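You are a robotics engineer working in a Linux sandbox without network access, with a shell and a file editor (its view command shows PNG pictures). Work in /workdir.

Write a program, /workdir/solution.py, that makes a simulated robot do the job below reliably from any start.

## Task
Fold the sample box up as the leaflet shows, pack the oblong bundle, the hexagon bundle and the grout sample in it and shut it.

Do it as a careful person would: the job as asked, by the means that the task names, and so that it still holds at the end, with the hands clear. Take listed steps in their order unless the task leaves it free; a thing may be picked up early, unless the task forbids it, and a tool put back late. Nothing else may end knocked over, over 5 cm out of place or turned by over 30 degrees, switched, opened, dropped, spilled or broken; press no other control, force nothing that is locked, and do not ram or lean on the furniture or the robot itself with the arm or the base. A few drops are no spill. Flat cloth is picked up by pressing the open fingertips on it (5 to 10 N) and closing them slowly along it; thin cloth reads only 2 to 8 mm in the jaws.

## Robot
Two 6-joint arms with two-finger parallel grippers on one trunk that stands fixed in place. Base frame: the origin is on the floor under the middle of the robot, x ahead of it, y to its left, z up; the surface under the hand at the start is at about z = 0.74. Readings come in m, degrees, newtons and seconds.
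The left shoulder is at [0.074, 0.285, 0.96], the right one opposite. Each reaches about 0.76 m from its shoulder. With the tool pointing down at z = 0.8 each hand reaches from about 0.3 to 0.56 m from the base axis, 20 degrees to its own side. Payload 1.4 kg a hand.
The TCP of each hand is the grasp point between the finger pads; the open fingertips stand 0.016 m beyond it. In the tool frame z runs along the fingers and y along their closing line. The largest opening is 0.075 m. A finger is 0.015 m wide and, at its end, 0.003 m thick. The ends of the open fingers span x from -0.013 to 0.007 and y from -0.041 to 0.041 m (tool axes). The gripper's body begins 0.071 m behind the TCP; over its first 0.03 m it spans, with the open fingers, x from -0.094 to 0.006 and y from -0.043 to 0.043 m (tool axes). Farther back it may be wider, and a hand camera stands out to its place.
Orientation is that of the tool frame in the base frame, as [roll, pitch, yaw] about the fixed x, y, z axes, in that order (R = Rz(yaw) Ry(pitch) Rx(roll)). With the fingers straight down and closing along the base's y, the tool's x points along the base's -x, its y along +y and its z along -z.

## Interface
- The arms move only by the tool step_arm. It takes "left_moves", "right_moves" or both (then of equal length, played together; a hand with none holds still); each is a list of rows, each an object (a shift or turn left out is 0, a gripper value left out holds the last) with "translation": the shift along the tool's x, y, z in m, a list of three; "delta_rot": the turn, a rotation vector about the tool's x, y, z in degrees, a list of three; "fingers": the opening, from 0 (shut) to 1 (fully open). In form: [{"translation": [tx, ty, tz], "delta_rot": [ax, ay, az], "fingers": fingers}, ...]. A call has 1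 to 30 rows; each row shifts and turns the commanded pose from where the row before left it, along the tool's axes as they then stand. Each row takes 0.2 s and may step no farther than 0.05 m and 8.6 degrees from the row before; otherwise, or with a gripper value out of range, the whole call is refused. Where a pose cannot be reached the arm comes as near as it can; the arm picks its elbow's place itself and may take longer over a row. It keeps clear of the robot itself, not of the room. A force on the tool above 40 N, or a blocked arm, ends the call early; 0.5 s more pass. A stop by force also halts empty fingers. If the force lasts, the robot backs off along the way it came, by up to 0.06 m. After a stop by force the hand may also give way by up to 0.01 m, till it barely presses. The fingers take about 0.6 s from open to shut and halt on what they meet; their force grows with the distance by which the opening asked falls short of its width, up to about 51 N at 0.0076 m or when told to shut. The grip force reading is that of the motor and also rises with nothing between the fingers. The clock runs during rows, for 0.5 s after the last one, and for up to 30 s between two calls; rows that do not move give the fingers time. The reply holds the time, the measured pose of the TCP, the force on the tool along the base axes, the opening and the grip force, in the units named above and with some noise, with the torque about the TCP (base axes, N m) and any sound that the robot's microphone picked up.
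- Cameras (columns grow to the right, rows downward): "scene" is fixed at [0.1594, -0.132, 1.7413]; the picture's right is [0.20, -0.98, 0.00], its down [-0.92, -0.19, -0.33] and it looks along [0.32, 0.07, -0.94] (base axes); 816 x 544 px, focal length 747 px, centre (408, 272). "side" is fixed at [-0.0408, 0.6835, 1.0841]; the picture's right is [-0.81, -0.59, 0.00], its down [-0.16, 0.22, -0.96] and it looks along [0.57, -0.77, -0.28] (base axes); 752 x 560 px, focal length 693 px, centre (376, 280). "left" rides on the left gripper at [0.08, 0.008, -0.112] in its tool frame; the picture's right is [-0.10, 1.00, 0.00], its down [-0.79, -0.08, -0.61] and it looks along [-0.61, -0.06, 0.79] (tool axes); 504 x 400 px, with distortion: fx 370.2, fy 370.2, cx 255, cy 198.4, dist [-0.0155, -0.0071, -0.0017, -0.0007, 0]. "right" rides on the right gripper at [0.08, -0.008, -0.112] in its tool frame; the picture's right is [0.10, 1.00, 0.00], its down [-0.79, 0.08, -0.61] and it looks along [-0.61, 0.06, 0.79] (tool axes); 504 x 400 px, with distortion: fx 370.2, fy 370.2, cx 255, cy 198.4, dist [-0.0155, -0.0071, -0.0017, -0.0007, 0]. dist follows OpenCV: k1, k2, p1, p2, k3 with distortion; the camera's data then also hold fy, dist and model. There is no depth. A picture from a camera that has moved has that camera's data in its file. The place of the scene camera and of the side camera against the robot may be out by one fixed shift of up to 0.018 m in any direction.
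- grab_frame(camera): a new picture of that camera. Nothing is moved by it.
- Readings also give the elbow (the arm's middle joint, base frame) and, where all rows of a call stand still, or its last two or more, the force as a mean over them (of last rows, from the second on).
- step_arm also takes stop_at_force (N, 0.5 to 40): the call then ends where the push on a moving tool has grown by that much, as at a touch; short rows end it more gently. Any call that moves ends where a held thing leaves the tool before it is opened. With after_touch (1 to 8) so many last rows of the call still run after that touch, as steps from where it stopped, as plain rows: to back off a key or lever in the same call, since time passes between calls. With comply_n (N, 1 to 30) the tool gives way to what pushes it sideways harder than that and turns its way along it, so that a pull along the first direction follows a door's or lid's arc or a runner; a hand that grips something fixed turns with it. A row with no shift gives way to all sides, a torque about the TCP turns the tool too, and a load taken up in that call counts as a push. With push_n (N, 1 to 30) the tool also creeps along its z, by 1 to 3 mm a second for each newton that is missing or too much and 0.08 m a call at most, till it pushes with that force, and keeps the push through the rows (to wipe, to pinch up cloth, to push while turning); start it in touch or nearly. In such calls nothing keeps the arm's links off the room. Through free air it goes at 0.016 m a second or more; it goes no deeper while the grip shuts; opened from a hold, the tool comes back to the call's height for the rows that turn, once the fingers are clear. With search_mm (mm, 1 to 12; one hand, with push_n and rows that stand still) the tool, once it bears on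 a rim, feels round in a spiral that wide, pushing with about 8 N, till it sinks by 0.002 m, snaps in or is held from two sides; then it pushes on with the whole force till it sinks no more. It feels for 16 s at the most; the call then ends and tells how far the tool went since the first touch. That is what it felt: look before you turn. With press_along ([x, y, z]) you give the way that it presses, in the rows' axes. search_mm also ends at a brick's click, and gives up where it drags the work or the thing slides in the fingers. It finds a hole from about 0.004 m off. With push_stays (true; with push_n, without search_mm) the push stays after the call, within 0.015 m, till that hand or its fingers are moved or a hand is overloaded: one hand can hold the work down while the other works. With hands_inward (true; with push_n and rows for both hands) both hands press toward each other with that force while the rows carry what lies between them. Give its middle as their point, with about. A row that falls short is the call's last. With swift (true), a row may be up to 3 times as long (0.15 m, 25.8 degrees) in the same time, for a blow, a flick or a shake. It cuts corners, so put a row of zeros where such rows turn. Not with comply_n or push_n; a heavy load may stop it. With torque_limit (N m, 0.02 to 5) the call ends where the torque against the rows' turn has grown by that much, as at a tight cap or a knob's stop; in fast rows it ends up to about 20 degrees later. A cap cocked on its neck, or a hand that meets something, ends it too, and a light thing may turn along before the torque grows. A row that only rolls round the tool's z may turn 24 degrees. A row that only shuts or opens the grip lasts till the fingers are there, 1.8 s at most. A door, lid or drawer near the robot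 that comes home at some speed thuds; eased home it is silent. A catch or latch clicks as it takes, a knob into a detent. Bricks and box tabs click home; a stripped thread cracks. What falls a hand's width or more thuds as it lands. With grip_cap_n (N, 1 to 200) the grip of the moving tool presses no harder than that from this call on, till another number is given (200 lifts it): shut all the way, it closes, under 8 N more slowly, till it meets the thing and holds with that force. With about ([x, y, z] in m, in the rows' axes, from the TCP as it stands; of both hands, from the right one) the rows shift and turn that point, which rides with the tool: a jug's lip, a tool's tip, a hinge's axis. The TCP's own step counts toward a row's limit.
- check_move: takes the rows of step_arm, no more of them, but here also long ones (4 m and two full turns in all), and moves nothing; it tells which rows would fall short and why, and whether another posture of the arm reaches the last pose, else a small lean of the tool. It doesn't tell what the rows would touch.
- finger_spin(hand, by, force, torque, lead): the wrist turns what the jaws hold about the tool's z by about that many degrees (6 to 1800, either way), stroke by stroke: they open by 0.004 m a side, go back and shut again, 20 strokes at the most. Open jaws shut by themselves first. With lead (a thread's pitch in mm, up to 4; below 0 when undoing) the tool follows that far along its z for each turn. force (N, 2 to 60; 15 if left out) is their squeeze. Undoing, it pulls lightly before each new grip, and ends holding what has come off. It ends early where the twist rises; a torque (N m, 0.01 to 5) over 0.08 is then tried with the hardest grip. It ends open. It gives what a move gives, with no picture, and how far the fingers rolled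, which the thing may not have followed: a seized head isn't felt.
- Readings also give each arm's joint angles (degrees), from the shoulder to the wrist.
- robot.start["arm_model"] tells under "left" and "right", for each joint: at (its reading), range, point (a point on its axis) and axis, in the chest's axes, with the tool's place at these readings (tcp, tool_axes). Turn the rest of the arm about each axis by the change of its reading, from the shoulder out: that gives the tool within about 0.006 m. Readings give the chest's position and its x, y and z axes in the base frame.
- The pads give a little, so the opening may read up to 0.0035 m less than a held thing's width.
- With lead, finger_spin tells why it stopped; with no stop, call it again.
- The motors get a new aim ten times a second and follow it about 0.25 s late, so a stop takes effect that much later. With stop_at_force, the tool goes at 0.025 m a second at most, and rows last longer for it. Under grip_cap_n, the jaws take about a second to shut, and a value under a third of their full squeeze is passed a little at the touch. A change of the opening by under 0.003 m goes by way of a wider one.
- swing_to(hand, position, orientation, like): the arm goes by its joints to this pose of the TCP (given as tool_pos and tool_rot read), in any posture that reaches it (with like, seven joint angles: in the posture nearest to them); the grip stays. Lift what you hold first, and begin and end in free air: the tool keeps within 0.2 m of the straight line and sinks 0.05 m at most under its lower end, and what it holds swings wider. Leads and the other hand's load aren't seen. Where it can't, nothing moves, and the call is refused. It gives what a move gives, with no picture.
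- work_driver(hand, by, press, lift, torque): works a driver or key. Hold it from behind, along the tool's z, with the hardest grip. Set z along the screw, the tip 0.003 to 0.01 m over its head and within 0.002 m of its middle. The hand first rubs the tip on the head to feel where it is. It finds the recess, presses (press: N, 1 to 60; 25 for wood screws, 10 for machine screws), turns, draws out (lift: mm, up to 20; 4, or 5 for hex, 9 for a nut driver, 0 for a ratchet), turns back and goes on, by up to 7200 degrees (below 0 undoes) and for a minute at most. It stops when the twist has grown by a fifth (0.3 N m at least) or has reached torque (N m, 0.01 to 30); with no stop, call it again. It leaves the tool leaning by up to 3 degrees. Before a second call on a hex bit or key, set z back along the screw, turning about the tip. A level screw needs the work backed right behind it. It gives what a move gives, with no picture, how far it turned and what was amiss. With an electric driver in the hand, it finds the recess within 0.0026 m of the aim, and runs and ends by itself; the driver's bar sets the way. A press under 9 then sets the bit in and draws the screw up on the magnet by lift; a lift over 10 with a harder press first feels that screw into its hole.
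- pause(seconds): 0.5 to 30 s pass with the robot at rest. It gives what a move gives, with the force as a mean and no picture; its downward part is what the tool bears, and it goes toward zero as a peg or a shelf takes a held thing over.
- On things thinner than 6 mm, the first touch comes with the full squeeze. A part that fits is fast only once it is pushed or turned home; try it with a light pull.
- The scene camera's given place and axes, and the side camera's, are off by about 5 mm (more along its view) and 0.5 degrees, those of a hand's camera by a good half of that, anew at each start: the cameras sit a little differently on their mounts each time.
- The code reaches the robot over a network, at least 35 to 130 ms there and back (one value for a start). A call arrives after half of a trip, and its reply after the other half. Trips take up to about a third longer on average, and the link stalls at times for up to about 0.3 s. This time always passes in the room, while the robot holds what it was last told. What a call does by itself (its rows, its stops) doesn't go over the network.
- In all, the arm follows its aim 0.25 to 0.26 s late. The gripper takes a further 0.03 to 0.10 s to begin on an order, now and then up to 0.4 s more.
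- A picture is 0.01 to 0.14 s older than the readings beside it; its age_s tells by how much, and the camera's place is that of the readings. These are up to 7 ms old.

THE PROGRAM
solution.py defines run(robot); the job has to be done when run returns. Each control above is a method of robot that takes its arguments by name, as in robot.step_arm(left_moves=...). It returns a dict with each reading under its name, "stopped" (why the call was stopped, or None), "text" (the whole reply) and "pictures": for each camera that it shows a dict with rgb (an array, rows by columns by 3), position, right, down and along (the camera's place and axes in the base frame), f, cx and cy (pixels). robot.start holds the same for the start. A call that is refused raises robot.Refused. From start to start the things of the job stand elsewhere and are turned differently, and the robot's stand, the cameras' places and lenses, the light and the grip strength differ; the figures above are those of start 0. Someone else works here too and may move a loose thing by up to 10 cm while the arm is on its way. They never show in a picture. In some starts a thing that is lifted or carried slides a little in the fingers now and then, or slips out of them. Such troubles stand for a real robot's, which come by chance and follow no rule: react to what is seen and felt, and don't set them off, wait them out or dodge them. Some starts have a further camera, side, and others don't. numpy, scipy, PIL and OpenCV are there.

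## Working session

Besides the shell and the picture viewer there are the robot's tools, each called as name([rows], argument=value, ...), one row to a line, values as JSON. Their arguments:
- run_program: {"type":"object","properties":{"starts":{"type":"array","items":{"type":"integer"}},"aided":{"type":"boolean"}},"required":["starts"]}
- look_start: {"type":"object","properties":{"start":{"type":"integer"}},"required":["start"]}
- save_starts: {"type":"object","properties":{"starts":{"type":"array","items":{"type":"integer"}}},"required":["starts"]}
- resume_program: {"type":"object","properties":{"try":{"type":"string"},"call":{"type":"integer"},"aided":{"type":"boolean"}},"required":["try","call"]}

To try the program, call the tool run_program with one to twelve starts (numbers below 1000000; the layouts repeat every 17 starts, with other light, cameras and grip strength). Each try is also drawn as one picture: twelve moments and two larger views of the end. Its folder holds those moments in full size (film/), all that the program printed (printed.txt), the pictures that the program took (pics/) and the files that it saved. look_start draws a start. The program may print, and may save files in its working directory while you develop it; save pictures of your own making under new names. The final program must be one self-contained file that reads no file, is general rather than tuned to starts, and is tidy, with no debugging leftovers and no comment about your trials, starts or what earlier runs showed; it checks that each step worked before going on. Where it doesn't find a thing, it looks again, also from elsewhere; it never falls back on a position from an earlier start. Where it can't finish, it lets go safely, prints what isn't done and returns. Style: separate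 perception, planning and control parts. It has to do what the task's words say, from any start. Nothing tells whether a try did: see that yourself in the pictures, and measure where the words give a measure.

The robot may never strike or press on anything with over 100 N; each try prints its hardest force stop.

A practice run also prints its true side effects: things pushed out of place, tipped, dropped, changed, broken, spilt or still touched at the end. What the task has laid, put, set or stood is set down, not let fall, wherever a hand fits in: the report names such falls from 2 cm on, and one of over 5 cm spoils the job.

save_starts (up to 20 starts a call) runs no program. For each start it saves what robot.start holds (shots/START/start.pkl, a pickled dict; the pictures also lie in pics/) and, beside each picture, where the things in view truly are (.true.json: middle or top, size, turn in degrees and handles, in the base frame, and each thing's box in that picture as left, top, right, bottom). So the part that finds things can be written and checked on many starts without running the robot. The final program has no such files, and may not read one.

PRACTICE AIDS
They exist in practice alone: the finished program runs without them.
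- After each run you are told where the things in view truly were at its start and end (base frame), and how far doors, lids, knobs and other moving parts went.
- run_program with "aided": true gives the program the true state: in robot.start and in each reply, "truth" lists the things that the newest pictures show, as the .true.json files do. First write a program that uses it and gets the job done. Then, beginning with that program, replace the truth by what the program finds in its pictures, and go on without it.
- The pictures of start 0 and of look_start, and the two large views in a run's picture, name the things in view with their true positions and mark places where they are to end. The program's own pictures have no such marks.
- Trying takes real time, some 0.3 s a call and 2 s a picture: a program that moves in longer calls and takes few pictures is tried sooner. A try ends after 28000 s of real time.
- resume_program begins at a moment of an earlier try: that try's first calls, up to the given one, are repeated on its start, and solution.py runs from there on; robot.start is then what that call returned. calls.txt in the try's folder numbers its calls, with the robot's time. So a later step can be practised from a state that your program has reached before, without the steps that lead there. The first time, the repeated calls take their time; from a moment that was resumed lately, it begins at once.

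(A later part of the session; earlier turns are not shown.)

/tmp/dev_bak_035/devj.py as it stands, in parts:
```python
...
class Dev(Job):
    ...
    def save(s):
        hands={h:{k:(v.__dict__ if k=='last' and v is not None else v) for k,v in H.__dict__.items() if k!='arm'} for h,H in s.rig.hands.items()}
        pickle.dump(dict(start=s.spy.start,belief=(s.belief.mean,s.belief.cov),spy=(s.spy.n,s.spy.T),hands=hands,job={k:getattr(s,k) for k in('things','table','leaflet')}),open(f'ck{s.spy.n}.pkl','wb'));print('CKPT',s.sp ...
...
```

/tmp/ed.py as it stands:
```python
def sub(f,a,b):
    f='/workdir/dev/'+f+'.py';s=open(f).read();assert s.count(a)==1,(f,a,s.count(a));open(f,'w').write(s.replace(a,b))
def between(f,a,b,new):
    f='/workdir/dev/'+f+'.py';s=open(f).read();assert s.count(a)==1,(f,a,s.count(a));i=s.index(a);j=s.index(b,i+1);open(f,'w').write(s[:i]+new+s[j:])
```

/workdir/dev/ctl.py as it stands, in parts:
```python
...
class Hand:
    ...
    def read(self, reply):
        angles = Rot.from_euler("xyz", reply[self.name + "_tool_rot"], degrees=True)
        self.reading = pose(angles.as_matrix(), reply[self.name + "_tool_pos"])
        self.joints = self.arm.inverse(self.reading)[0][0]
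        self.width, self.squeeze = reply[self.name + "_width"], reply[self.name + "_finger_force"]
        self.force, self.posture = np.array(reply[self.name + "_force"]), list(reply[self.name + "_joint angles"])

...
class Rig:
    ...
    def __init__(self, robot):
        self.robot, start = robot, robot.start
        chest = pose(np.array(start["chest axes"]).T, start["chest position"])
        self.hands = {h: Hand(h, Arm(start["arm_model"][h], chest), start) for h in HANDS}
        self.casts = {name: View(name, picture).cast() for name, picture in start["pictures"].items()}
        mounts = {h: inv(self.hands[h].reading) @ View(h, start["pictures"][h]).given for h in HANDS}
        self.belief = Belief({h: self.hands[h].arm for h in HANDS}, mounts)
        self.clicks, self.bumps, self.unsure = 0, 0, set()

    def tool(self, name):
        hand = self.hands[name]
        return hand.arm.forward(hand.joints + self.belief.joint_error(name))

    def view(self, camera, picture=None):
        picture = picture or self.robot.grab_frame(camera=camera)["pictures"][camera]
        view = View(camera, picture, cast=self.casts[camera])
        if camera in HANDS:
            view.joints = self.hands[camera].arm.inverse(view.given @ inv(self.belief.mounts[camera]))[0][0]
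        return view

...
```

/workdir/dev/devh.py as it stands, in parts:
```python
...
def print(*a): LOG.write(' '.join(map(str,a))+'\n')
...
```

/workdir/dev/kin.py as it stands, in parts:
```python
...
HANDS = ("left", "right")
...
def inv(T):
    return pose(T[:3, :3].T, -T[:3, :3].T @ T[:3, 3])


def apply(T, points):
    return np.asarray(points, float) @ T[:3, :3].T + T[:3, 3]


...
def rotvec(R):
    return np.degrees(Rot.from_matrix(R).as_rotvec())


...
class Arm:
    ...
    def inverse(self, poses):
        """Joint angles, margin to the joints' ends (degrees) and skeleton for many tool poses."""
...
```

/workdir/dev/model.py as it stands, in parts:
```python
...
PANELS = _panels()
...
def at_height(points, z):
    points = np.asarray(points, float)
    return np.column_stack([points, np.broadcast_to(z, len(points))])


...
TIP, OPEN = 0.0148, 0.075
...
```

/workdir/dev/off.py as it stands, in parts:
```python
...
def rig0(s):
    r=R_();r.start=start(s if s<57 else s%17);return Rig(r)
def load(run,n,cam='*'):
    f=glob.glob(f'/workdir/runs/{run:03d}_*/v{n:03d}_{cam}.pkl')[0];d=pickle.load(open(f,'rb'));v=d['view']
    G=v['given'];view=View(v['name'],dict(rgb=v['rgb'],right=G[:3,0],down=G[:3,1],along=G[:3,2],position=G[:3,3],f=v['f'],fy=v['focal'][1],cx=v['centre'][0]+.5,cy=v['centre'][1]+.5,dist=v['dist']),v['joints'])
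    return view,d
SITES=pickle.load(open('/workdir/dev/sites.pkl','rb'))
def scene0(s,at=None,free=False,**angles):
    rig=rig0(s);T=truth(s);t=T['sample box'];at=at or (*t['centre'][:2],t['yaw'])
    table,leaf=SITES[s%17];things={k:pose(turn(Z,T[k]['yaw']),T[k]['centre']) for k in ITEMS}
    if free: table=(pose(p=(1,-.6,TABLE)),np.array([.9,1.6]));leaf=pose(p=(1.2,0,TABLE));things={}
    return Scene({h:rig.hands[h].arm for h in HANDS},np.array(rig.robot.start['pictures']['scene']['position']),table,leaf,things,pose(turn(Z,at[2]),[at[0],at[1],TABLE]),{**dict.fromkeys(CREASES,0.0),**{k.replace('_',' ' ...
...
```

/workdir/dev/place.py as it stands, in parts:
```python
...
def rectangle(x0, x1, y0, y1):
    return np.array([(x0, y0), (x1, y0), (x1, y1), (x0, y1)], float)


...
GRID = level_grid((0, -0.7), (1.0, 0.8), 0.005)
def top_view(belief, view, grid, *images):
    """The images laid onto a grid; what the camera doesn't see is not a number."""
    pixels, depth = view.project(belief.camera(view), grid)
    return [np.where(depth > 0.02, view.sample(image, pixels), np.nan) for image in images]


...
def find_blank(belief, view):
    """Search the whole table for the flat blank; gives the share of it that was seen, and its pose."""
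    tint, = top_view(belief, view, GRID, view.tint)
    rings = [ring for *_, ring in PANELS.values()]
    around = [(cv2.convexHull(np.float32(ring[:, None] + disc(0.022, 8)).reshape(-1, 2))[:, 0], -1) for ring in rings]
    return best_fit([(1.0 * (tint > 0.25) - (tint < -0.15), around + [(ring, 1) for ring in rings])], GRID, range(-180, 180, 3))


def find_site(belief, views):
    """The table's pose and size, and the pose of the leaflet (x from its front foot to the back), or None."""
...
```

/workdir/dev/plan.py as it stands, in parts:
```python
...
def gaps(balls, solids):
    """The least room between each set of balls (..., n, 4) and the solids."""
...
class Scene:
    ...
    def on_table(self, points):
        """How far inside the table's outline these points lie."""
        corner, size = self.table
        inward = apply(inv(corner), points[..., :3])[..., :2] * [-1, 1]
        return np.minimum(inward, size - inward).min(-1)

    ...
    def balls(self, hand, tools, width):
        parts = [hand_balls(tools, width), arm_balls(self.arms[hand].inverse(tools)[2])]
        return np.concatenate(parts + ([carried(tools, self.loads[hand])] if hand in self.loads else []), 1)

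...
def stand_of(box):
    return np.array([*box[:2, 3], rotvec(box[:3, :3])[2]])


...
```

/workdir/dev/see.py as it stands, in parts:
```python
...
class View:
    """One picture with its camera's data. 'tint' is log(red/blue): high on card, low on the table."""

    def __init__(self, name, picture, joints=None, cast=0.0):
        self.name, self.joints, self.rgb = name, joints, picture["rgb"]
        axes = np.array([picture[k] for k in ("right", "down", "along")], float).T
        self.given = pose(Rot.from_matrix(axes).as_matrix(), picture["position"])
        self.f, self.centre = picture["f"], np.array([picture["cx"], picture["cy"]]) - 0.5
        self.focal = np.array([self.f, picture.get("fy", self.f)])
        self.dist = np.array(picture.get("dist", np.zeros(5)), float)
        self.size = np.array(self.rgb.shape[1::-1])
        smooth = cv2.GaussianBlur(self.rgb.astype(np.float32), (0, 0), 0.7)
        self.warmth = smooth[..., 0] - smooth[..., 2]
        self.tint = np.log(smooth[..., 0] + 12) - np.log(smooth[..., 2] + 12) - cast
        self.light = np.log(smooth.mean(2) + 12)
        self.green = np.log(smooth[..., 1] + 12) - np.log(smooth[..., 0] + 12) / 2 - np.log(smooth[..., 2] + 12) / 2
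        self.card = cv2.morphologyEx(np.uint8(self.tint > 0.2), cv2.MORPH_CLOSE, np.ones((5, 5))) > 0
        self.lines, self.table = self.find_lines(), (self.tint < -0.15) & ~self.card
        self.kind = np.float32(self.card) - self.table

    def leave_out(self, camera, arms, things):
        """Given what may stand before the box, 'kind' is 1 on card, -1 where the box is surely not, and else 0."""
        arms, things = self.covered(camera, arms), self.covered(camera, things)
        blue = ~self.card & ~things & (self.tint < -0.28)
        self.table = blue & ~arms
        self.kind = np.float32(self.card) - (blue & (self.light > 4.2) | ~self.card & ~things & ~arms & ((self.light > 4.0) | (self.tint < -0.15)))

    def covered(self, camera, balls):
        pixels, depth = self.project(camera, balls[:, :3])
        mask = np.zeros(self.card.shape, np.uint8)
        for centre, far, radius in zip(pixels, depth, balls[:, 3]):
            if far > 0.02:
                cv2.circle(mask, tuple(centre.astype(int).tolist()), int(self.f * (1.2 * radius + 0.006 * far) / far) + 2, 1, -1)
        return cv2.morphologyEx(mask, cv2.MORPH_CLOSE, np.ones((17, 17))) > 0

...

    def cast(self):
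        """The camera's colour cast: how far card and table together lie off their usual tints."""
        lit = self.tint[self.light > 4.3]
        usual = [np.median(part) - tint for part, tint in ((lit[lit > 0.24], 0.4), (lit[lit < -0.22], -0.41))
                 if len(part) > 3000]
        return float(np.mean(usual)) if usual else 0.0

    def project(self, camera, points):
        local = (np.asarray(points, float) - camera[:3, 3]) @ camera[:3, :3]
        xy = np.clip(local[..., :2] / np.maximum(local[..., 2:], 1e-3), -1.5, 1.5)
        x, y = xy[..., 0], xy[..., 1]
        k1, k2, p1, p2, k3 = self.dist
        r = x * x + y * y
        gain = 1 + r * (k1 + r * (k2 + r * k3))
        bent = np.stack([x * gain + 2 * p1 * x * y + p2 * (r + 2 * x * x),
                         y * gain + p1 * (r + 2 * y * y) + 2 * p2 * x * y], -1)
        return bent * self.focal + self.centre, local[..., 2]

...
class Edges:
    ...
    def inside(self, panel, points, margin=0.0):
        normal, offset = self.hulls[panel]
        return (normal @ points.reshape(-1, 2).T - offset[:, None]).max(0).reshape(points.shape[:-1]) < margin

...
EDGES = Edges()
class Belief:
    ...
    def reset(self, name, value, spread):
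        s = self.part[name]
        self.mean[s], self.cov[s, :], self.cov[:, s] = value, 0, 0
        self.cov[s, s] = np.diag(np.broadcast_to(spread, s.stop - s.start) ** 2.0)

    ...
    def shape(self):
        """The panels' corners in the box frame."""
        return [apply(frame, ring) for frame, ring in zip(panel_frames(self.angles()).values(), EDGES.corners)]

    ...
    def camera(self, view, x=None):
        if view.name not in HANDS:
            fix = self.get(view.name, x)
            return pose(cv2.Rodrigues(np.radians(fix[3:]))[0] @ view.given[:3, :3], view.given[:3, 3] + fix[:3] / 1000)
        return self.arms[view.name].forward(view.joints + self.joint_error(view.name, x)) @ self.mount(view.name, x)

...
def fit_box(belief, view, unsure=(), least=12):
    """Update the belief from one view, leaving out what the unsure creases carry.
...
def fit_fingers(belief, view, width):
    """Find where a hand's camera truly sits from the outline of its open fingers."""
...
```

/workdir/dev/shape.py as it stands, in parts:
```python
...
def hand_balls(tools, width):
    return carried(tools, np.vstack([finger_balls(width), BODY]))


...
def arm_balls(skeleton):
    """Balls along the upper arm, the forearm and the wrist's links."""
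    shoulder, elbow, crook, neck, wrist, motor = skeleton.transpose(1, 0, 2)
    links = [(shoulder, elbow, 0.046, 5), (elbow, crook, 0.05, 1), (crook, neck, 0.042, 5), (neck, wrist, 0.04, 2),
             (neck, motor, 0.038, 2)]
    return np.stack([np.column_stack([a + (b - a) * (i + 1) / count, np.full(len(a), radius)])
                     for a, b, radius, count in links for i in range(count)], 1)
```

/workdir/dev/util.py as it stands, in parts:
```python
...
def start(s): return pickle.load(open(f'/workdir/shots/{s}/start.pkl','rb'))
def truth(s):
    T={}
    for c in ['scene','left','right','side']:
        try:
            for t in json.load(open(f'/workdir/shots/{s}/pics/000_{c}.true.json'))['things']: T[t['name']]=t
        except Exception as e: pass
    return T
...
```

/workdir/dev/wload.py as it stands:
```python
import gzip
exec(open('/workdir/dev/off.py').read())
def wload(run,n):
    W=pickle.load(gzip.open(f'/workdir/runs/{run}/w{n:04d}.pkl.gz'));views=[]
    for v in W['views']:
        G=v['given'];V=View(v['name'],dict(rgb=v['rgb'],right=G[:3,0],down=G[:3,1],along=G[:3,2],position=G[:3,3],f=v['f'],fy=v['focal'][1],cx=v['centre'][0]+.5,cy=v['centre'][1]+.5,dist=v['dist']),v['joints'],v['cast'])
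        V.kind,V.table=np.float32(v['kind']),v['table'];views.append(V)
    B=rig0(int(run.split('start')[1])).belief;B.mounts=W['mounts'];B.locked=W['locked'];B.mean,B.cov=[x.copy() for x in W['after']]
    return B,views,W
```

```bash
cd /workdir/dev; cat > /tmp/surv57.py <<'E'
exec(open('/workdir/dev/off.py').read())
import sys
out={}
for s in range(int(sys.argv[1]),57,2):
    rig=rig0(s);B=rig.belief;P=rig.robot.start['pictures'];T=truth(s)
    views=[]
    for c in ('scene',*HANDS):
        view=rig.view(c,P[c])
        arms=[balls[0] for name,hand in rig.hands.items() for tool in [rig.tool(name)[None]] for balls in (hand_balls(tool,hand.width),arm_balls(hand.arm.inverse(tool)[2]))]
        view.leave_out(B.camera(view),np.vstack(arms),np.zeros((0,4)));views.append(view)
    for v in views[1:]: fit_fingers(B,v,OPEN)
    share,box=find_blank(B,views[0])
    B.reset('box',stand_of(box)*[1000,1000,1],[15,15,2])
    borne=[fit_box(B,v)[0] for v in views]
    table,leaf=find_site(B,views)
    t=T['sample box'];e=(stand_of(B.box())-[*t['centre'][:2],t['yaw']])*[1000,1000,1]
    t0,l0=SITES[s%17]
    le=None if leaf is None else np.r_[1000*(leaf-l0)[:2,3],rotvec(leaf[:3,:3]@l0[:3,:3].T)[2]].round()
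    te=np.r_[1000*(table[0]-t0[0])[:2,3],rotvec(table[0][:3,:3]@t0[0][:3,:3].T)[2],1000*(table[1]-t0[1])].round()
    print(s,s%17,'%.2f'%share,np.round(borne),e.round(),'leaf',le,'tab',te,flush=True)
    out[s]=(B.mean,B.cov,table,leaf)
pickle.dump(out,open('/tmp/surv57_%s.pkl'%sys.argv[1],'wb'))
E
(OMP_NUM_THREADS=1 python3 /tmp/surv57.py 0 > /tmp/s0.txt 2>&1 &  OMP_NUM_THREADS=1 python3 /tmp/surv57.py 1 > /tmp/s1.txt 2>&1; wait); cat /tmp/s0.txt /tmp/s1.txt | sort -k2,2n -k1,1n | sed 's/\. / /g; s/\.\]/]/g; s/  */ /g'
```

```text
0 0 0.56 [119 138 76] [-0 3 -1] leaf [0 0 0] tab [0 0 0 0 0]
17 0 0.60 [134 140 54] [-5 1 -0] leaf [-5 0 0] tab [ -5 -5 0 0 -35]
34 0 0.91 [199 124 89] [-7 -3 -0] leaf [-10 -5 0] tab [ 0 -15 0 5 -130]
51 0 0.53 [120 134 72] [-8 2 -1] leaf [-10 0 -2] tab [-10 0 0 -5 70]
1 1 0.94 [166 152 47] [2 2 0] leaf [0 0 0] tab [0 0 0 0 0]
18 1 0.67 [155 167 69] [-2 1 0] leaf [-5 -5 0] tab [-10 0 0 -5 40]
35 1 0.91 [147 160 59] [3 1 0] leaf [ 5 -5 0] tab [ 0 0 0 0 65]
52 1 0.90 [127 160 40] [1 6 0] leaf [0 5 0] tab [-5 5 0 -5 65]
2 2 0.87 [133 122 85] [ 2 -1 -0] leaf [0 0 0] tab [0 0 0 0 0]
19 2 0.84 [137 140 76] [-2 -3 0] leaf [-5 0 0] tab [-10 0 0 -5 0]
36 2 0.89 [151 126 74] [-3 -0 0] leaf [-10 0 0] tab [ -9 5 0 -4 -24]
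53 2 0.90 [157 125 59] [-8 4 0] leaf [-15 5 0] tab [-11 10 0 -1 -26]
3 3 0.92 [180 98 58] [ 5 1 -0] leaf [0 0 0] tab [0 0 0 0 0]
20 3 0.59 [ 79 109 89] [ 4 -8 1] leaf [-5 0 0] tab [ 16 -12 1 7 51]
37 3 0.88 [164 114 71] [2 2 0] leaf [-5 5 0] tab [ 0 0 0 5 -165]
54 3 0.59 [ 86 105 58] [ 1 -7 0] leaf [-5 0 0] tab [ 0 0 0 5 -50]
4 4 0.84 [121 85 41] [1 8 1] leaf [0 0 0] tab [0 0 0 0 0]
21 4 0.88 [140 66 40] [ 6 -0 0] leaf [ 5 -10 0] tab [ 11 2 0 -13 -1]
38 4 0.83 [125 102 39] [-8 11 1] leaf [-10 0 0] tab [-26 7 -1 -2 -42]
55 4 0.88 [148 84 42] [4 9 1] leaf [ 5 -5 0] tab [ 7 2 0 -17 -15]
5 5 0.51 [ 57 109 86] [ 4 -0 0] leaf [0 0 0] tab [0 0 0 0 0]
22 5 0.73 [75 92 65] [-0 -4 0] leaf [ 5 -15 2] tab [-12 -2 0 0 7]
39 5 0.73 [93 92 63] [ 2 1 -0] leaf [ 0 -10 2] tab [-456 -435 -91 301 -582]
56 5 0.73 [ 92 111 0] [ 1 -4 -0] leaf [-5 -5 -2] tab [ -7 -14 -1 21 -199]
6 6 0.65 [175 149 58] [ 6 -3 -1] leaf [0 0 0] tab [0 0 0 0 0]
23 6 0.94 [199 139 55] [-4 1 -0] leaf [-15 10 0] tab [-15 13 1 -12 180]
40 6 0.70 [183 165 64] [ 1 -1 -0] leaf [-5 10 0] tab [-10 8 1 -12 0]
7 7 0.85 [134 97 52] [-1 -5 -0] leaf [0 0 0] tab [0 0 0 0 0]
24 7 0.73 [118 94 63] [-7 -3 -1] leaf [-30 -5 12] tab [-151 62 -10 -71 -497]
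41 7 0.85 [134 145 38] [ 12 -12 -0] leaf [ 15 -10 0] tab [ 10 -10 0 -5 5]
8 8 0.79 [121 115 78] [ 9 -4 -0] leaf [0 0 0] tab [0 0 0 0 0]
25 8 0.68 [135 112 61] [ 5 -2 -0] leaf [ 0 5 -2] tab [-10 10 0 -5 90]
42 8 0.71 [117 120 55] [11 -1 -1] leaf [ 5 0 -2] tab [-9 1 -1 -1 90]
9 9 0.95 [210 162 86] [ 2 -1 1] leaf [0 0 0] tab [0 0 0 0 0]
26 9 0.68 [124 125 57] [ 7 -1 0] leaf [5 0 0] tab [ 15 -5 0 10 178]
43 9 0.64 [119 192 85] [-1 -2 -0] leaf [0 0 0] tab [-15 0 0 -10 173]
10 10 0.71 [ 90 101 65] [10 0 -0] leaf [0 0 0] tab [0 0 0 0 0]
27 10 0.58 [ 80 103 66] [10 -3 -0] leaf [0 0 0] tab [15 0 0 15 5]
44 10 0.88 [128 92 69] [-8 -1 -0] leaf [-20 -5 0] tab [-35 0 0 -20 -11]
11 11 0.59 [121 121 77] [-2 -1 0] leaf [0 0 0] tab [0 0 0 0 0]
28 11 0.93 [217 117 64] [ -1 -10 -0] leaf [ 0 -10 0] tab [ -6 -21 -1 1 -194]
45 11 0.93 [159 148 66] [-2 -3 -0] leaf [-5 0 0] tab [ -6 -11 -1 1 6]
12 12 0.88 [174 113 54] [-5 -5 0] leaf [0 0 0] tab [0 0 0 0 0]
29 12 0.89 [147 107 54] [-0 -5 -0] leaf [ 5 -5 0] tab [31 5 1 15 44]
46 12 0.41 [ 86 108 54] [ 6 -7 -1] leaf [10 -5 0] tab [25 -5 0 10 45]
13 13 0.90 [142 146 78] [-6 -2 -0] leaf [0 0 0] tab [0 0 0 0 0]
30 13 0.51 [ 98 148 68] [ 1 0 -0] leaf [ 5 5 -2] tab [25 0 0 15 21]
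47 13 0.88 [126 136 76] [-3 1 -1] leaf [ 0 -5 0] tab [ 5 0 0 -5 21]
14 14 0.77 [130 102 63] [-6 2 -1] leaf [0 0 0] tab [0 0 0 0 0]
31 14 0.73 [ 90 107 31] [-6 4 1] leaf [ 0 15 0] tab [30 16 2 10 0]
48 14 0.79 [129 94 61] [ 2 -1 -0] leaf [10 5 0] tab [ 6 -1 0 3 -1]
15 15 0.61 [ 84 117 62] [ 0 -7 0] leaf [0 0 0] tab [0 0 0 0 0]
32 15 0.72 [106 111 63] [-2 -8 1] leaf [-260 295 36] tab [ 5 -5 0 5 -20]
49 15 0.68 [ 92 111 47] [-2 -3 0] leaf [0 0 0] tab [ 0 5 0 0 -5]
16 16 0.74 [84 97 56] [ 10 -10 -0] leaf [0 0 0] tab [0 0 0 0 0]
33 16 0.75 [ 86 113 52] [-2 -2 0] leaf [-10 5 2] tab [-30 42 3 -11 -64]
50 16 0.74 [98 85 55] [-3 2 0] leaf [-15 15 2] tab [-32 49 3 -18 -53]
```

```bash
cd /workdir/dev; cat > /tmp/h.py <<'E'
exec(open('/workdir/dev/off.py').read())
SV={**pickle.load(open('/tmp/surv57_0.pkl','rb')),**pickle.load(open('/tmp/surv57_1.pkl','rb'))}
def sv(s):
    rig=rig0(s);B=rig.belief;B.mean,B.cov=SV[s][:2];P=rig.robot.start['pictures'];return B,[rig.view(c,P[c]) for c in ('scene',*HANDS)]
E
cat > /tmp/a.py <<'E'
exec(open('/tmp/h.py').read())
rows=[]
for s in (39,24,32):
    B,V=sv(s);im=V[0].rgb.copy()
    t,l=SV[s][2:];t0,l0=SITES[s%17]
    for (c,sz),col in ((t,(255,0,0)),(t0,(0,255,0))):
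        P=apply(c,np.array([[0,0,0],[-sz[0],0,0],[-sz[0],sz[1],0],[0,sz[1],0]]));px=V[0].project(B.camera(V[0]),P)[0]
        cv2.polylines(im,[np.int32(px)],True,col,1)
    for c,col in ((l,(255,0,0)),(l0,(0,255,0))):
        P=apply(c,at_height(rectangle(0,.193,-.21,.21),0));px=V[0].project(B.camera(V[0]),P)[0];cv2.polylines(im,[np.int32(px)],True,col,2)
    blue=(V[0].tint<-0.27)&(V[0].light>4.0);pale=(V[0].tint>-0.16)&(V[0].light>4.3)
    m=np.dstack([pale,pale,blue|pale]).astype(np.uint8)*200
    rows.append(cv2.resize(np.hstack([im,m]),None,fx=.75,fy=.75,interpolation=cv2.INTER_AREA));print(s,V[0].rgb.shape,rig0(s).casts)
w=max(r.shape[1] for r in rows)
Image.fromarray(np.vstack([np.pad(r,((0,0),(0,w-r.shape[1]),(0,0))) for r in rows])).save('/tmp/a.png')
E
python3 /tmp/a.py
```

```text
39 (544, 816, 3) {'scene': 0.005871891975402832, 'right': -0.04038512706756592, 'left': -0.04505360126495361, 'side': -0.02032482624053955}
24 (544, 816, 3) {'scene': -0.04425802826881409, 'right': 0.06975960731506348, 'left': 0.014362931251525879, 'side': 0.041681528091430664}
32 (544, 816, 3) {'scene': -0.06242048740386963, 'right': 0.031295180320739746, 'left': 0.048628926277160645, 'side': 0.04691135883331299}
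```

View /tmp/a.png

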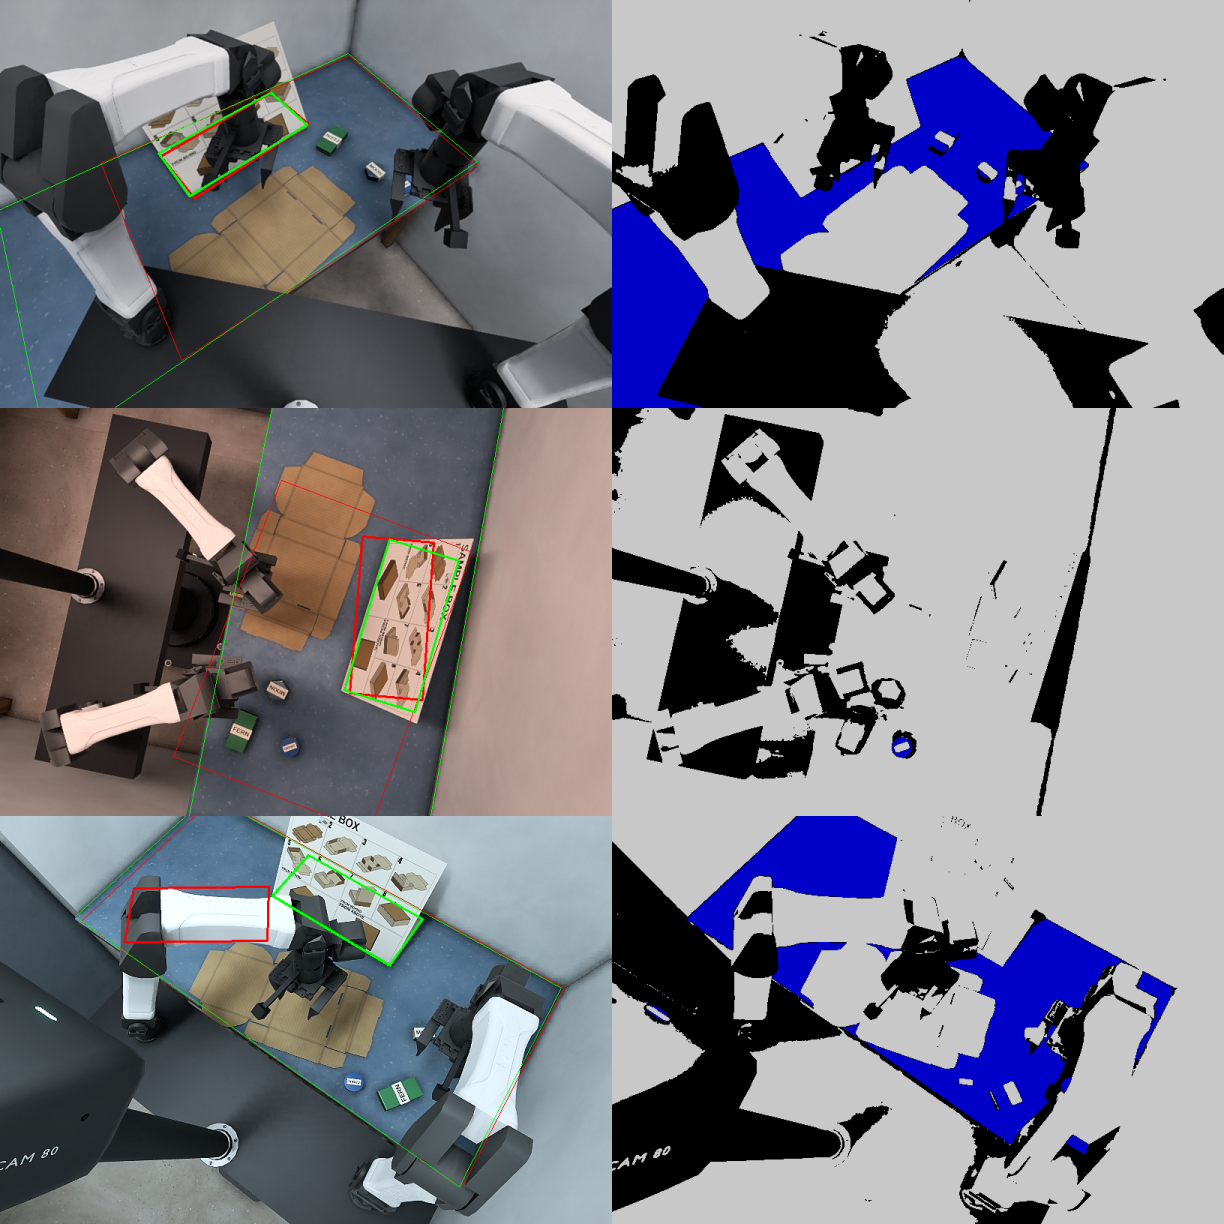

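```bash
cd /workdir/dev; cat > /tmp/a.py <<'E'
exec(open('/tmp/h.py').read())
R=[]
for s in range(57):
    rig=rig0(s);B=rig.belief;B.mean,B.cov=SV[s][:2];P=rig.robot.start['pictures']
    loc=apply(inv(B.box()),GRID.reshape(-1,3))[:,:2]
    blank=np.any([EDGES.inside(i,loc,-0.004) for i in range(len(PANELS))],0).reshape(GRID.shape[:2])
    wide=np.any([EDGES.inside(i,loc,0.012) for i in range(len(PANELS))],0).reshape(GRID.shape[:2])
    sc=scene0(s);tab=(sc.on_table(GRID)>0.02)&~wide&(gaps(at_height(GRID.reshape(-1,3),0)[:,None],sc.fixed[:1]).reshape(wide.shape)>0.03)&(np.linalg.norm(GRID-B.box()[:3,3],axis=2)<0.3)
    line=[]
    for c in ('scene',*HANDS):
        view=rig.view(c,P[c]);cast=rig.casts[c]
        arms=[balls[0] for name,hand in rig.hands.items() for tool in [rig.tool(name)[None]] for balls in (hand_balls(tool,hand.width),arm_balls(hand.arm.inverse(tool)[2]))]
        cov=np.float32(view.covered(B.camera(view),np.vstack(arms)))
        t,l,g,cv=top_view(B,view,GRID,view.tint+cast,view.light,view.green,cov)
        ok=cv<0.1
        f=lambda a,m: np.median(a[m&ok]) if (m&ok).sum()>60 else np.nan
        line.append([f(t,blank),f(t,tab),f(l,blank),f(l,tab),f(g,blank),f(g,tab),cast])
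    R.append(line)
R=np.array(R);np.save('/tmp/col.npy',R)
np.set_printoptions(precision=2)
for k,c in enumerate(('scene',*HANDS)):
    r=R[:,k];print(c,'n',np.isfinite(r).sum(0))
    D=np.column_stack([r,r[:,0]-r[:,1],(r[:,0]+r[:,1])/2,(r[:,0]+r[:,1])/2-r[:,6],r[:,2]-r[:,3]])
    for p in (0,5,50,95,100): print(p,np.nanpercentile(D,p,axis=0))
    print('worst',[(int(s),round(D[s,9],2)) for s in np.argsort(-np.nan_to_num(np.abs(D[:,9])))[:6]])
E
python3 /tmp/a.py
```

```text
scene n [57 57 57 57 57 57 57]
0 [ 0.23 -0.5   4.65  4.54  0.01 -0.04 -0.11  0.65 -0.11 -0.02 -0.03]
5 [ 0.3  -0.47  4.77  4.58  0.04  0.   -0.07  0.71 -0.07 -0.01 -0.02]
50 [ 0.4  -0.37  4.92  4.8   0.06  0.02  0.01  0.78  0.01  0.01  0.08]
95 [ 0.53 -0.22  5.08  5.05  0.09  0.05  0.11  0.83  0.14  0.02  0.32]
100 [ 0.69 -0.08  5.11  5.11  0.1   0.05  0.16  0.83  0.3   0.35  0.34]
worst [(24, np.float64(0.35)), (50, np.float64(0.03)), (11, np.float64(0.03)), (41, np.float64(0.02)), (20, np.float64(0.02)), (36, np.float64(0.02))]
left n [47 38 47 38 47 38 57]
0 [ 0.27 -0.53  4.59  4.45  0.04 -0.   -0.11  0.74 -0.13 -0.02 -0.  ]
5 [ 0.29 -0.48  4.68  4.5   0.04  0.01 -0.1   0.75 -0.1  -0.01  0.03]
50 [ 0.41 -0.4   4.9   4.76  0.06  0.02  0.01  0.81 -0.   -0.    0.11]
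95 [ 0.51 -0.3   5.02  4.99  0.09  0.05  0.12  0.84  0.1   0.    0.28]
100 [ 0.56 -0.25  5.22  5.12  0.09  0.06  0.16  0.84  0.16  0.01  0.36]
worst [(37, np.float64(-0.02)), (53, np.float64(-0.01)), (54, np.float64(0.01)), (6, np.float64(-0.01)), (20, np.float64(-0.01)), (42, np.float64(-0.01))]
right n [13 13 13 13 13 13 57]
0 [ 0.24 -0.5   4.74  4.72  0.03  0.   -0.15  0.64 -0.08 -0.   -0.24]
5 [ 0.27 -0.48  4.76  4.74  0.04  0.01 -0.1   0.68 -0.08 -0.   -0.16]
50 [ 0.41 -0.36  4.94  4.91  0.07  0.03  0.01  0.76  0.03  0.01  0.1 ]
95 [ 0.49 -0.25  5.19  5.06  0.08  0.04  0.12  0.8   0.12  0.02  0.19]
100 [ 0.5  -0.24  5.23  5.07  0.08  0.05  0.16  0.8   0.12  0.03  0.2 ]
worst [(9, np.float64(0.03)), (35, np.float64(0.01)), (26, np.float64(0.01)), (28, np.float64(0.01)), (1, np.float64(0.01)), (40, np.float64(0.01))]
```

```bash
cd /workdir/dev; cat > /tmp/e.py <<'E'
exec(open('/tmp/ed.py').read())
between('see','    def cast(self):','    def project(self','''    def cast(self):
        """The camera's colour cast and its loss of colour: how card and table lie off their usual tints."""
        lit = self.tint[self.light > 4.3]
        rough = np.percentile(lit, 6) + 0.44
        card, table = lit[lit > rough + 0.24], lit[lit < rough - 0.22]
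        if len(card) < 3000:
            return np.median(table) + 0.4, 1.0
        return (np.median(card) + np.median(table)) / 2, np.clip(0.8 / (np.median(card) - np.median(table)), 0.95, 1.25)

''')
sub('see','joints=None, cast=0.0):','joints=None, cast=(0.0, 1.0)):')
sub('see','self.tint = np.log(smooth[..., 0] + 12) - np.log(smooth[..., 2] + 12) - cast','self.tint = np.float32((np.log(smooth[..., 0] + 12) - np.log(smooth[..., 2] + 12) - cast[0]) * cast[1])')
E
python3 /tmp/e.py; grep -n "warmth\|cast" see.py track.py place.py shape.py devh.py wload.py fake.py | cut -c1-160
cat > /tmp/a.py <<'E'
exec(open('/workdir/dev/off.py').read())
R=np.load('/tmp/col.npy');E=[]
for s in range(57):
    c=rig0(s).casts
    for k,n in enumerate(('scene',*HANDS)):
        r=R[s,k];E.append((s,k,c[n][0]-(r[0]+r[1])/2,c[n][0]-r[6],c[n][1],0.8/(r[0]-r[1])))
E=np.array(E);np.set_printoptions(precision=2)
print(E[np.argsort(-np.nan_to_num(np.abs(E[:,2])))[:5]]);print(E[np.argsort(-np.abs(E[:,3]))[:8]]);print(E[np.argsort(-E[:,4])[:8]])
E
python3 /tmp/a.py
```

```text
see.py:11:    def __init__(self, name, picture, joints=None, cast=(0.0, 1.0)):
see.py:20:        self.warmth = smooth[..., 0] - smooth[..., 2]
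see.py:21:        self.tint = np.float32((np.log(smooth[..., 0] + 12) - np.log(smooth[..., 2] + 12) - cast[0]) * cast[1])
see.py:50:    def cast(self):
see.py:51:        """The camera's colour cast and its loss of colour: how card and table lie off their usual tints."""
see.py:170:        self.cov[s, s] = np.diag(np.broadcast_to(spread, s.stop - s.start) ** 2.0)
see.py:174:        self.cov[s, s] += np.diag(np.broadcast_to(spread, s.stop - s.start) ** 2.0)
see.py:296:    warmth, kind, lines = (view.sample(image, across) for image in (view.warmth, view.kind, view.lines))
see.py:297:    drop = np.where((kind[:, :-12] > 0.5) & (kind[:, 12:] < -0.5), warmth[:, 5:-7] - warmth[:, 7:-5], 0)
place.py:22:    return np.stack(np.broadcast_arrays(*np.meshgrid(*(np.arange(a, b, cell) for a, b in zip(low, high))), height), -1)
shape.py:23:    return np.concatenate([centres, np.broadcast_to(balls[:, 3:], (*centres.shape[:2], 1))], 2)
devh.py:44:    pickle.dump(dict(views=[{**{k:x for k,x in v.__dict__.items() if k in('name','joints','rgb','given','f','centre','focal','dist','size')},'kind':n
wload.py:6:        G=v['given'];V=View(v['name'],dict(rgb=v['rgb'],right=G[:3,0],down=G[:3,1],along=G[:3,2],position=G[:3,3],f=v['f'],fy=v['focal'][1],cx=v['cen
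[[50.    0.   -0.04 -0.    1.    1.12]
 [11.    0.   -0.04 -0.01  1.01  1.11]
 [ 9.    2.   -0.04 -0.    1.    1.08]
 [35.    0.   -0.03 -0.03  1.08  1.2 ]
 [41.    0.   -0.03 -0.01  1.11  1.23]]
[[24.    0.   -0.02  0.33  0.98  1.04]
 [56.    2.     nan  0.32  1.     nan]
 [35.    0.   -0.03 -0.03  1.08  1.2 ]
 [41.    2.     nan -0.02  1.13   nan]
 [31.    2.     nan -0.02  1.03   nan]
 [54.    0.    0.01  0.02  1.08  1.18]
 [25.    2.     nan -0.02  1.11   nan]
 [35.    2.   -0.03 -0.02  1.09  1.24]]
[[54.    2.     nan  0.    1.18   nan]
 [16.    2.     nan -0.01  1.16   nan]
 [33.    2.     nan -0.    1.15   nan]
 [41.    2.     nan -0.02  1.13   nan]
 [25.    2.     nan -0.02  1.11   nan]
 [41.    0.   -0.03 -0.01  1.11  1.23]
 [35.    2.   -0.03 -0.02  1.09  1.24]
 [54.    0.    0.01  0.02  1.08  1.18]]
```

```bash
cd /workdir/dev; cat > /tmp/a.py <<'E'
exec(open('/workdir/dev/off.py').read())
ims=[]
for s in (56,54,24,16):
    P=start(s)['pictures'];print(s,rig0(s).casts)
    ims.append(np.vstack([cv2.resize(P[c]['rgb'],(360,280),interpolation=cv2.INTER_AREA) for c in ('right','left')]))
Image.fromarray(np.hstack(ims)).save('/tmp/a.png')
E
python3 /tmp/a.py
```

```text
56 {'scene': (np.float32(0.08762145), np.float32(1.0300916)), 'right': (np.float32(0.43964902), 1.0), 'left': (np.float32(0.13261676), np.float32(1.000783)), 'side': (np.float32(0.18647242), np.float32(1.0592399))}
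54 {'scene': (np.float32(0.13011658), np.float32(1.081233)), 'right': (np.float32(0.026676059), np.float32(1.1765423)), 'left': (np.float32(0.039173245), np.float32(1.0744029)), 'side': (np.float32(0.040165663), np.float32(1.0489634))}
24 {'scene': (np.float32(0.2848642), np.float32(0.98202825)), 'right': (np.float32(0.06525493), np.float32(0.9811897)), 'left': (np.float32(0.009401321), np.float32(0.9691057)), 'side': (np.float32(0.037227154), np.float32(0.97884667))}
16 {'scene': (np.float32(0.015975595), np.float32(1.0598425)), 'right': (np.float32(-0.0812279), np.float32(1.1632407)), 'left': (np.float32(-0.0036780834), np.float32(1.0667881)), 'side': (np.float32(0.07000661), np.float32(1.1324838))}
```

View /tmp/a.png

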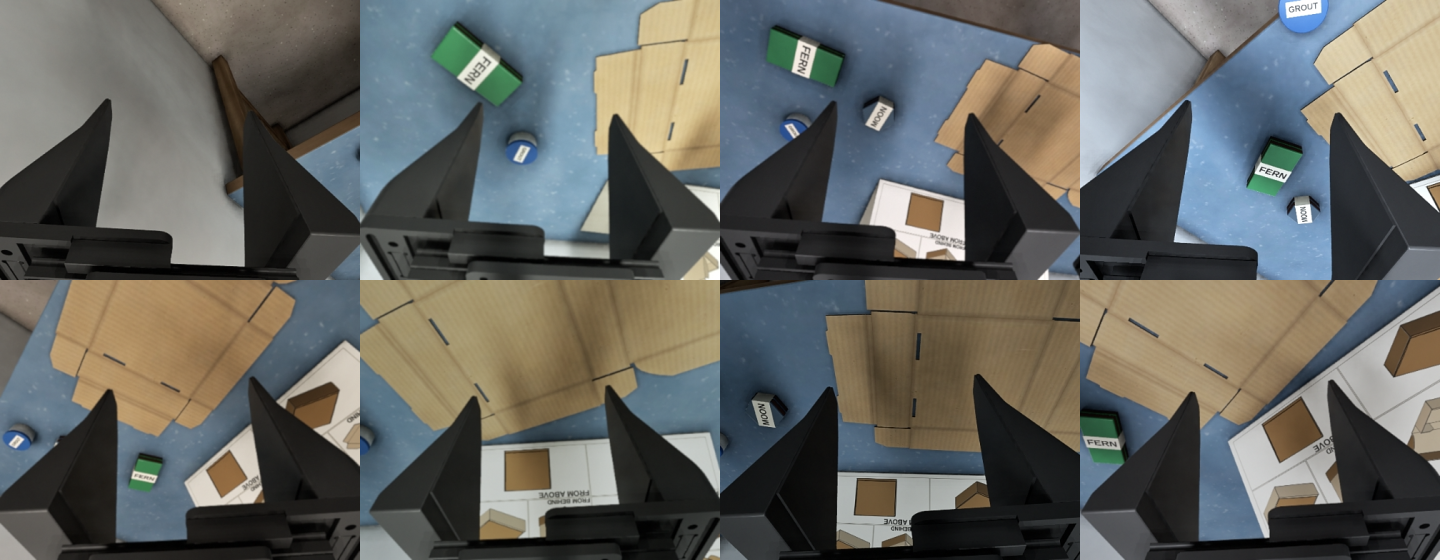

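```bash
cd /workdir/dev; cat > /tmp/e.py <<'E'
exec(open('/tmp/ed.py').read())
between('see','    def cast(self):','    def project(self','''    def cast(self):
        """The camera's colour cast and its loss of colour, from the tints of card and table, and how many pixels tell so."""
        lit, casts = self.tint[self.light > 4.3], np.arange(-0.4, 0.45, 0.05)
        near = lambda tint: lit[np.abs(lit - tint) < 0.12]
        support = [min(len(near(cast + 0.39)), len(near(cast - 0.39))) for cast in casts]
        if max(support) < 800:
            return 0, (0.0, 1.0)
        card, table = (np.median(near(np.median(near(casts[np.argmax(support)] + tint)))) for tint in (0.39, -0.39))
        return max(support), ((card + table) / 2, np.clip(0.8 / (card - table), 0.95, 1.2))

''')
sub('ctl','''        self.casts = {name: View(name, picture).cast() for name, picture in start["pictures"].items()}
''','''        self.casts = dict.fromkeys(("scene", *HANDS), (-1, None))
''')
sub('ctl','''        view = View(camera, picture, cast=self.casts[camera])
''','''        if self.casts[camera][0] < 12000:
            self.casts[camera] = max(self.casts[camera], View(camera, picture).cast(), key=lambda cast: cast[0])
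        view = View(camera, picture, cast=self.casts[camera][1])
''')
E
python3 /tmp/e.py
cat > /tmp/a.py <<'E'
exec(open('/workdir/dev/off.py').read())
R=np.load('/tmp/col.npy');E=[]
for s in range(57):
    P=start(s)['pictures']
    for k,n in enumerate(('scene',*HANDS)):
        sup,c=View(n,P[n]).cast()
        r=R[s,k];E.append((s,k,c[0]-(r[0]+r[1])/2,c[0]-r[6],c[1],0.8/(r[0]-r[1]),sup/1000))
E=np.array(E);np.set_printoptions(precision=2)
print(E[np.argsort(-np.nan_to_num(np.abs(E[:,2])))[:5]]);print(E[np.argsort(-np.abs(E[:,3]))[:8]]);print(E[np.argsort(-np.nan_to_num(np.abs(E[:,4]-E[:,5])))[:5]]);print(E[np.argsort(-E[:,4])[:5]])
for k in range(3): print(np.percentile(E[E[:,1]==k,6],(0,10,50,90)))
E
python3 /tmp/a.py; cat wload.py devh.py | cut -c1-260
```

```text
[[11.    0.   -0.04 -0.01  1.01  1.11 45.25]
 [50.    0.   -0.04 -0.01  1.    1.12 28.87]
 [ 9.    2.   -0.04 -0.    1.    1.08 45.19]
 [35.    0.   -0.04 -0.04  1.08  1.2  38.56]
 [41.    0.   -0.04 -0.01  1.11  1.23 33.81]]
[[24.    0.   -0.02  0.33  0.98  1.04 28.11]
 [35.    0.   -0.04 -0.04  1.08  1.2  38.56]
 [41.    2.     nan -0.03  1.14   nan 19.72]
 [31.    2.     nan -0.02  1.03   nan  2.8 ]
 [25.    2.     nan -0.02  1.11   nan 28.28]
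 [35.    2.   -0.03 -0.02  1.09  1.24 27.88]
 [53.    0.   -0.02 -0.02  1.    1.04 40.05]
 [34.    2.     nan -0.01  0.96   nan 34.6 ]]
[[35.    2.   -0.03 -0.02  1.09  1.24 27.88]
 [41.    0.   -0.04 -0.01  1.11  1.23 33.81]
 [50.    0.   -0.04 -0.01  1.    1.12 28.87]
 [35.    0.   -0.04 -0.04  1.08  1.2  38.56]
 [11.    0.   -0.04 -0.01  1.01  1.11 45.25]]
[[54.    2.     nan -0.01  1.2    nan 32.28]
 [16.    2.     nan -0.01  1.17   nan 34.88]
 [33.    2.     nan -0.    1.16   nan 37.87]
 [54.    0.   -0.01  0.    1.14  1.18 24.97]
 [41.    2.     nan -0.03  1.14   nan 19.72]]
[14.66 21.19 35.8  51.76]
[21.53 27.45 40.83 51.84]
[ 1.22 10.49 27.69 36.59]
import gzip
exec(open('/workdir/dev/off.py').read())
def wload(run,n):
    W=pickle.load(gzip.open(f'/workdir/runs/{run}/w{n:04d}.pkl.gz'));views=[]
    for v in W['views']:
        G=v['given'];V=View(v['name'],dict(rgb=v['rgb'],right=G[:3,0],down=G[:3,1],along=G[:3,2],position=G[:3,3],f=v['f'],fy=v['focal'][1],cx=v['centre'][0]+.5,cy=v['centre'][1]+.5,dist=v['dist']),v['joints'],v['cast'])
        V.kind,V.table=np.float32(v['kind']),v['table'];views.append(V)
    B=rig0(int(run.split('start')[1])).belief;B.mounts=W['mounts'];B.locked=W['locked'];B.mean,B.cov=[x.copy() for x in W['after']]
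    return B,views,W

import pickle, time, gzip
np.set_printoptions(precision=1,suppress=True,linewidth=200)
LOG=open('log.txt','w',buffering=1)
def print(*a): LOG.write(' '.join(map(str,a))+'\n')
TN={'front wall':'front','wall top':'top','inner wall':'inner','back wall':'back','lid flap':'flap','lid':'lid'}
for a,b in(('left','near'),('right','far')): TN.update({a+' side':b,a+' front ear':b+' front ear',a+' back ear':b+' back ear',a+' lid wing':b+' wing'})
CALLS=open('calls.pkl','wb')
class Spy:
    """dev wrapper: counts calls, keeps truth and a record"""
    def __init__(s,robot):
        s.robot=robot;s.start=robot.start;s.Refused=robot.Refused;s.n=0;s.T={};s.fresh={};s.r=robot.start;s.note(robot.start);s.rig=None;s.pics=0
    def note(s,r):
        s.fresh={}
        for t in r.get('truth') or []:
            n=t['name'].replace('sample box ','');s.T[TN.get(n,n)]=t;s.fresh[TN.get(n,n)]=t
    def __getattr__(s,k):
        def f(**kw):
            r=getattr(s.robot,k)(**kw);s.n+=1
            if r.get('pictures'): s.note(r)
            if 'time_s' in r: s.r=r;pickle.dump((s.n,k,kw,{a:b for a,b in r.items() if a not in('pictures','text')}),CALLS);CALLS.flush()
            known=('time_s','tool_pos','tool_rot','force','torque','width','joint','elbow','chest','taken','stops so far','hardest press','head pan')
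            extra=[l for l in r['text'].split('\n') if not any(k in l.split(':')[0] for k in known)]
            if k=='check_move' and 'fall short' not in r['text']: extra=[]
            if extra or r.get('stopped'): print('  >>',s.n,extra)
            return r
        return f
def status(rig,tag='',*hands):
    B=inv(rig.belief.box())
    for h in hands or HANDS:
        H=rig.hands[h]
        if H.last is None: continue
        print(f"{rig.robot.n} t={rig.robot.r['time_s']} {tag} {h[0]} tip",1000*apply(B@rig.tool(h),[0,0,TIP]),'miss',1000*B[:3,:3]@rig.miss(h),'dq',H.aimed-H.joints,'F',B[:3,:3]@H.force,'w %.1f'%(1000*H.width))
def overlay(belief,view):
    im=view.rgb.copy();o=Outline(belief,view,belief.mean,~EDGES.family(()))
    for p,r in zip(o.pixels,o.rim): cv2.circle(im,tuple(np.round(p).astype(int).tolist()),0,(255,0,0) if r else (0,255,255),-1)
    return im
LAST=[]
def TRACE(*a): LAST[:]=a
short=lambda c:''.join(w[0] for w in c.split()) if ' ' in c else c
def record(rig,views,before,T):
    spy=rig.robot;b=rig.belief
    for v in views: cv2.imwrite(f'o{spy.n:04d}_{v.name}.jpg',overlay(b,v)[...,::-1],[cv2.IMWRITE_JPEG_QUALITY,92])
    pickle.dump(dict(views=[{**{k:x for k,x in v.__dict__.items() if k in('name','joints','rgb','given','f','centre','focal','dist','size')},'kind':np.int8(v.kind),'table':v.table,'cast':rig.casts[v.name]} for v in views],before=before,after=(b.mean,b.cov),tru
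    t=T.get('sample box');box=''
    if t:
        e=b.get('box')-[*1000*np.array(t['centre'][:2]),t['yaw']];box='box %d %d %d'%tuple(np.round(e))+(' TILT %d'%t['tilt'] if t['tilt']>1 else '')
    ang=' '.join(f"{short(c)}={b.angle(c):.0f}"+(f"/{T[c]['now']:.0f}" if c in T else '')+('~%d'%b.spread(c)[0] if b.spread(c)>5 else '') for c in CREASES if before[1][b.part[c],b.part[c]]>2.9**2 or c in T and abs(T[c]['now']-b.angle(c))>(6 if c in b.locked el
    print(spy.n,'LOOK',''.join(v.name[0] for v in views),' '.join('%d-%d'%p for p in zip(*LAST[1])),('AMISS %.1f'%LAST[0] if LAST[0]>1 else '')+'*'*(LAST[2]-1),box,ang)
```

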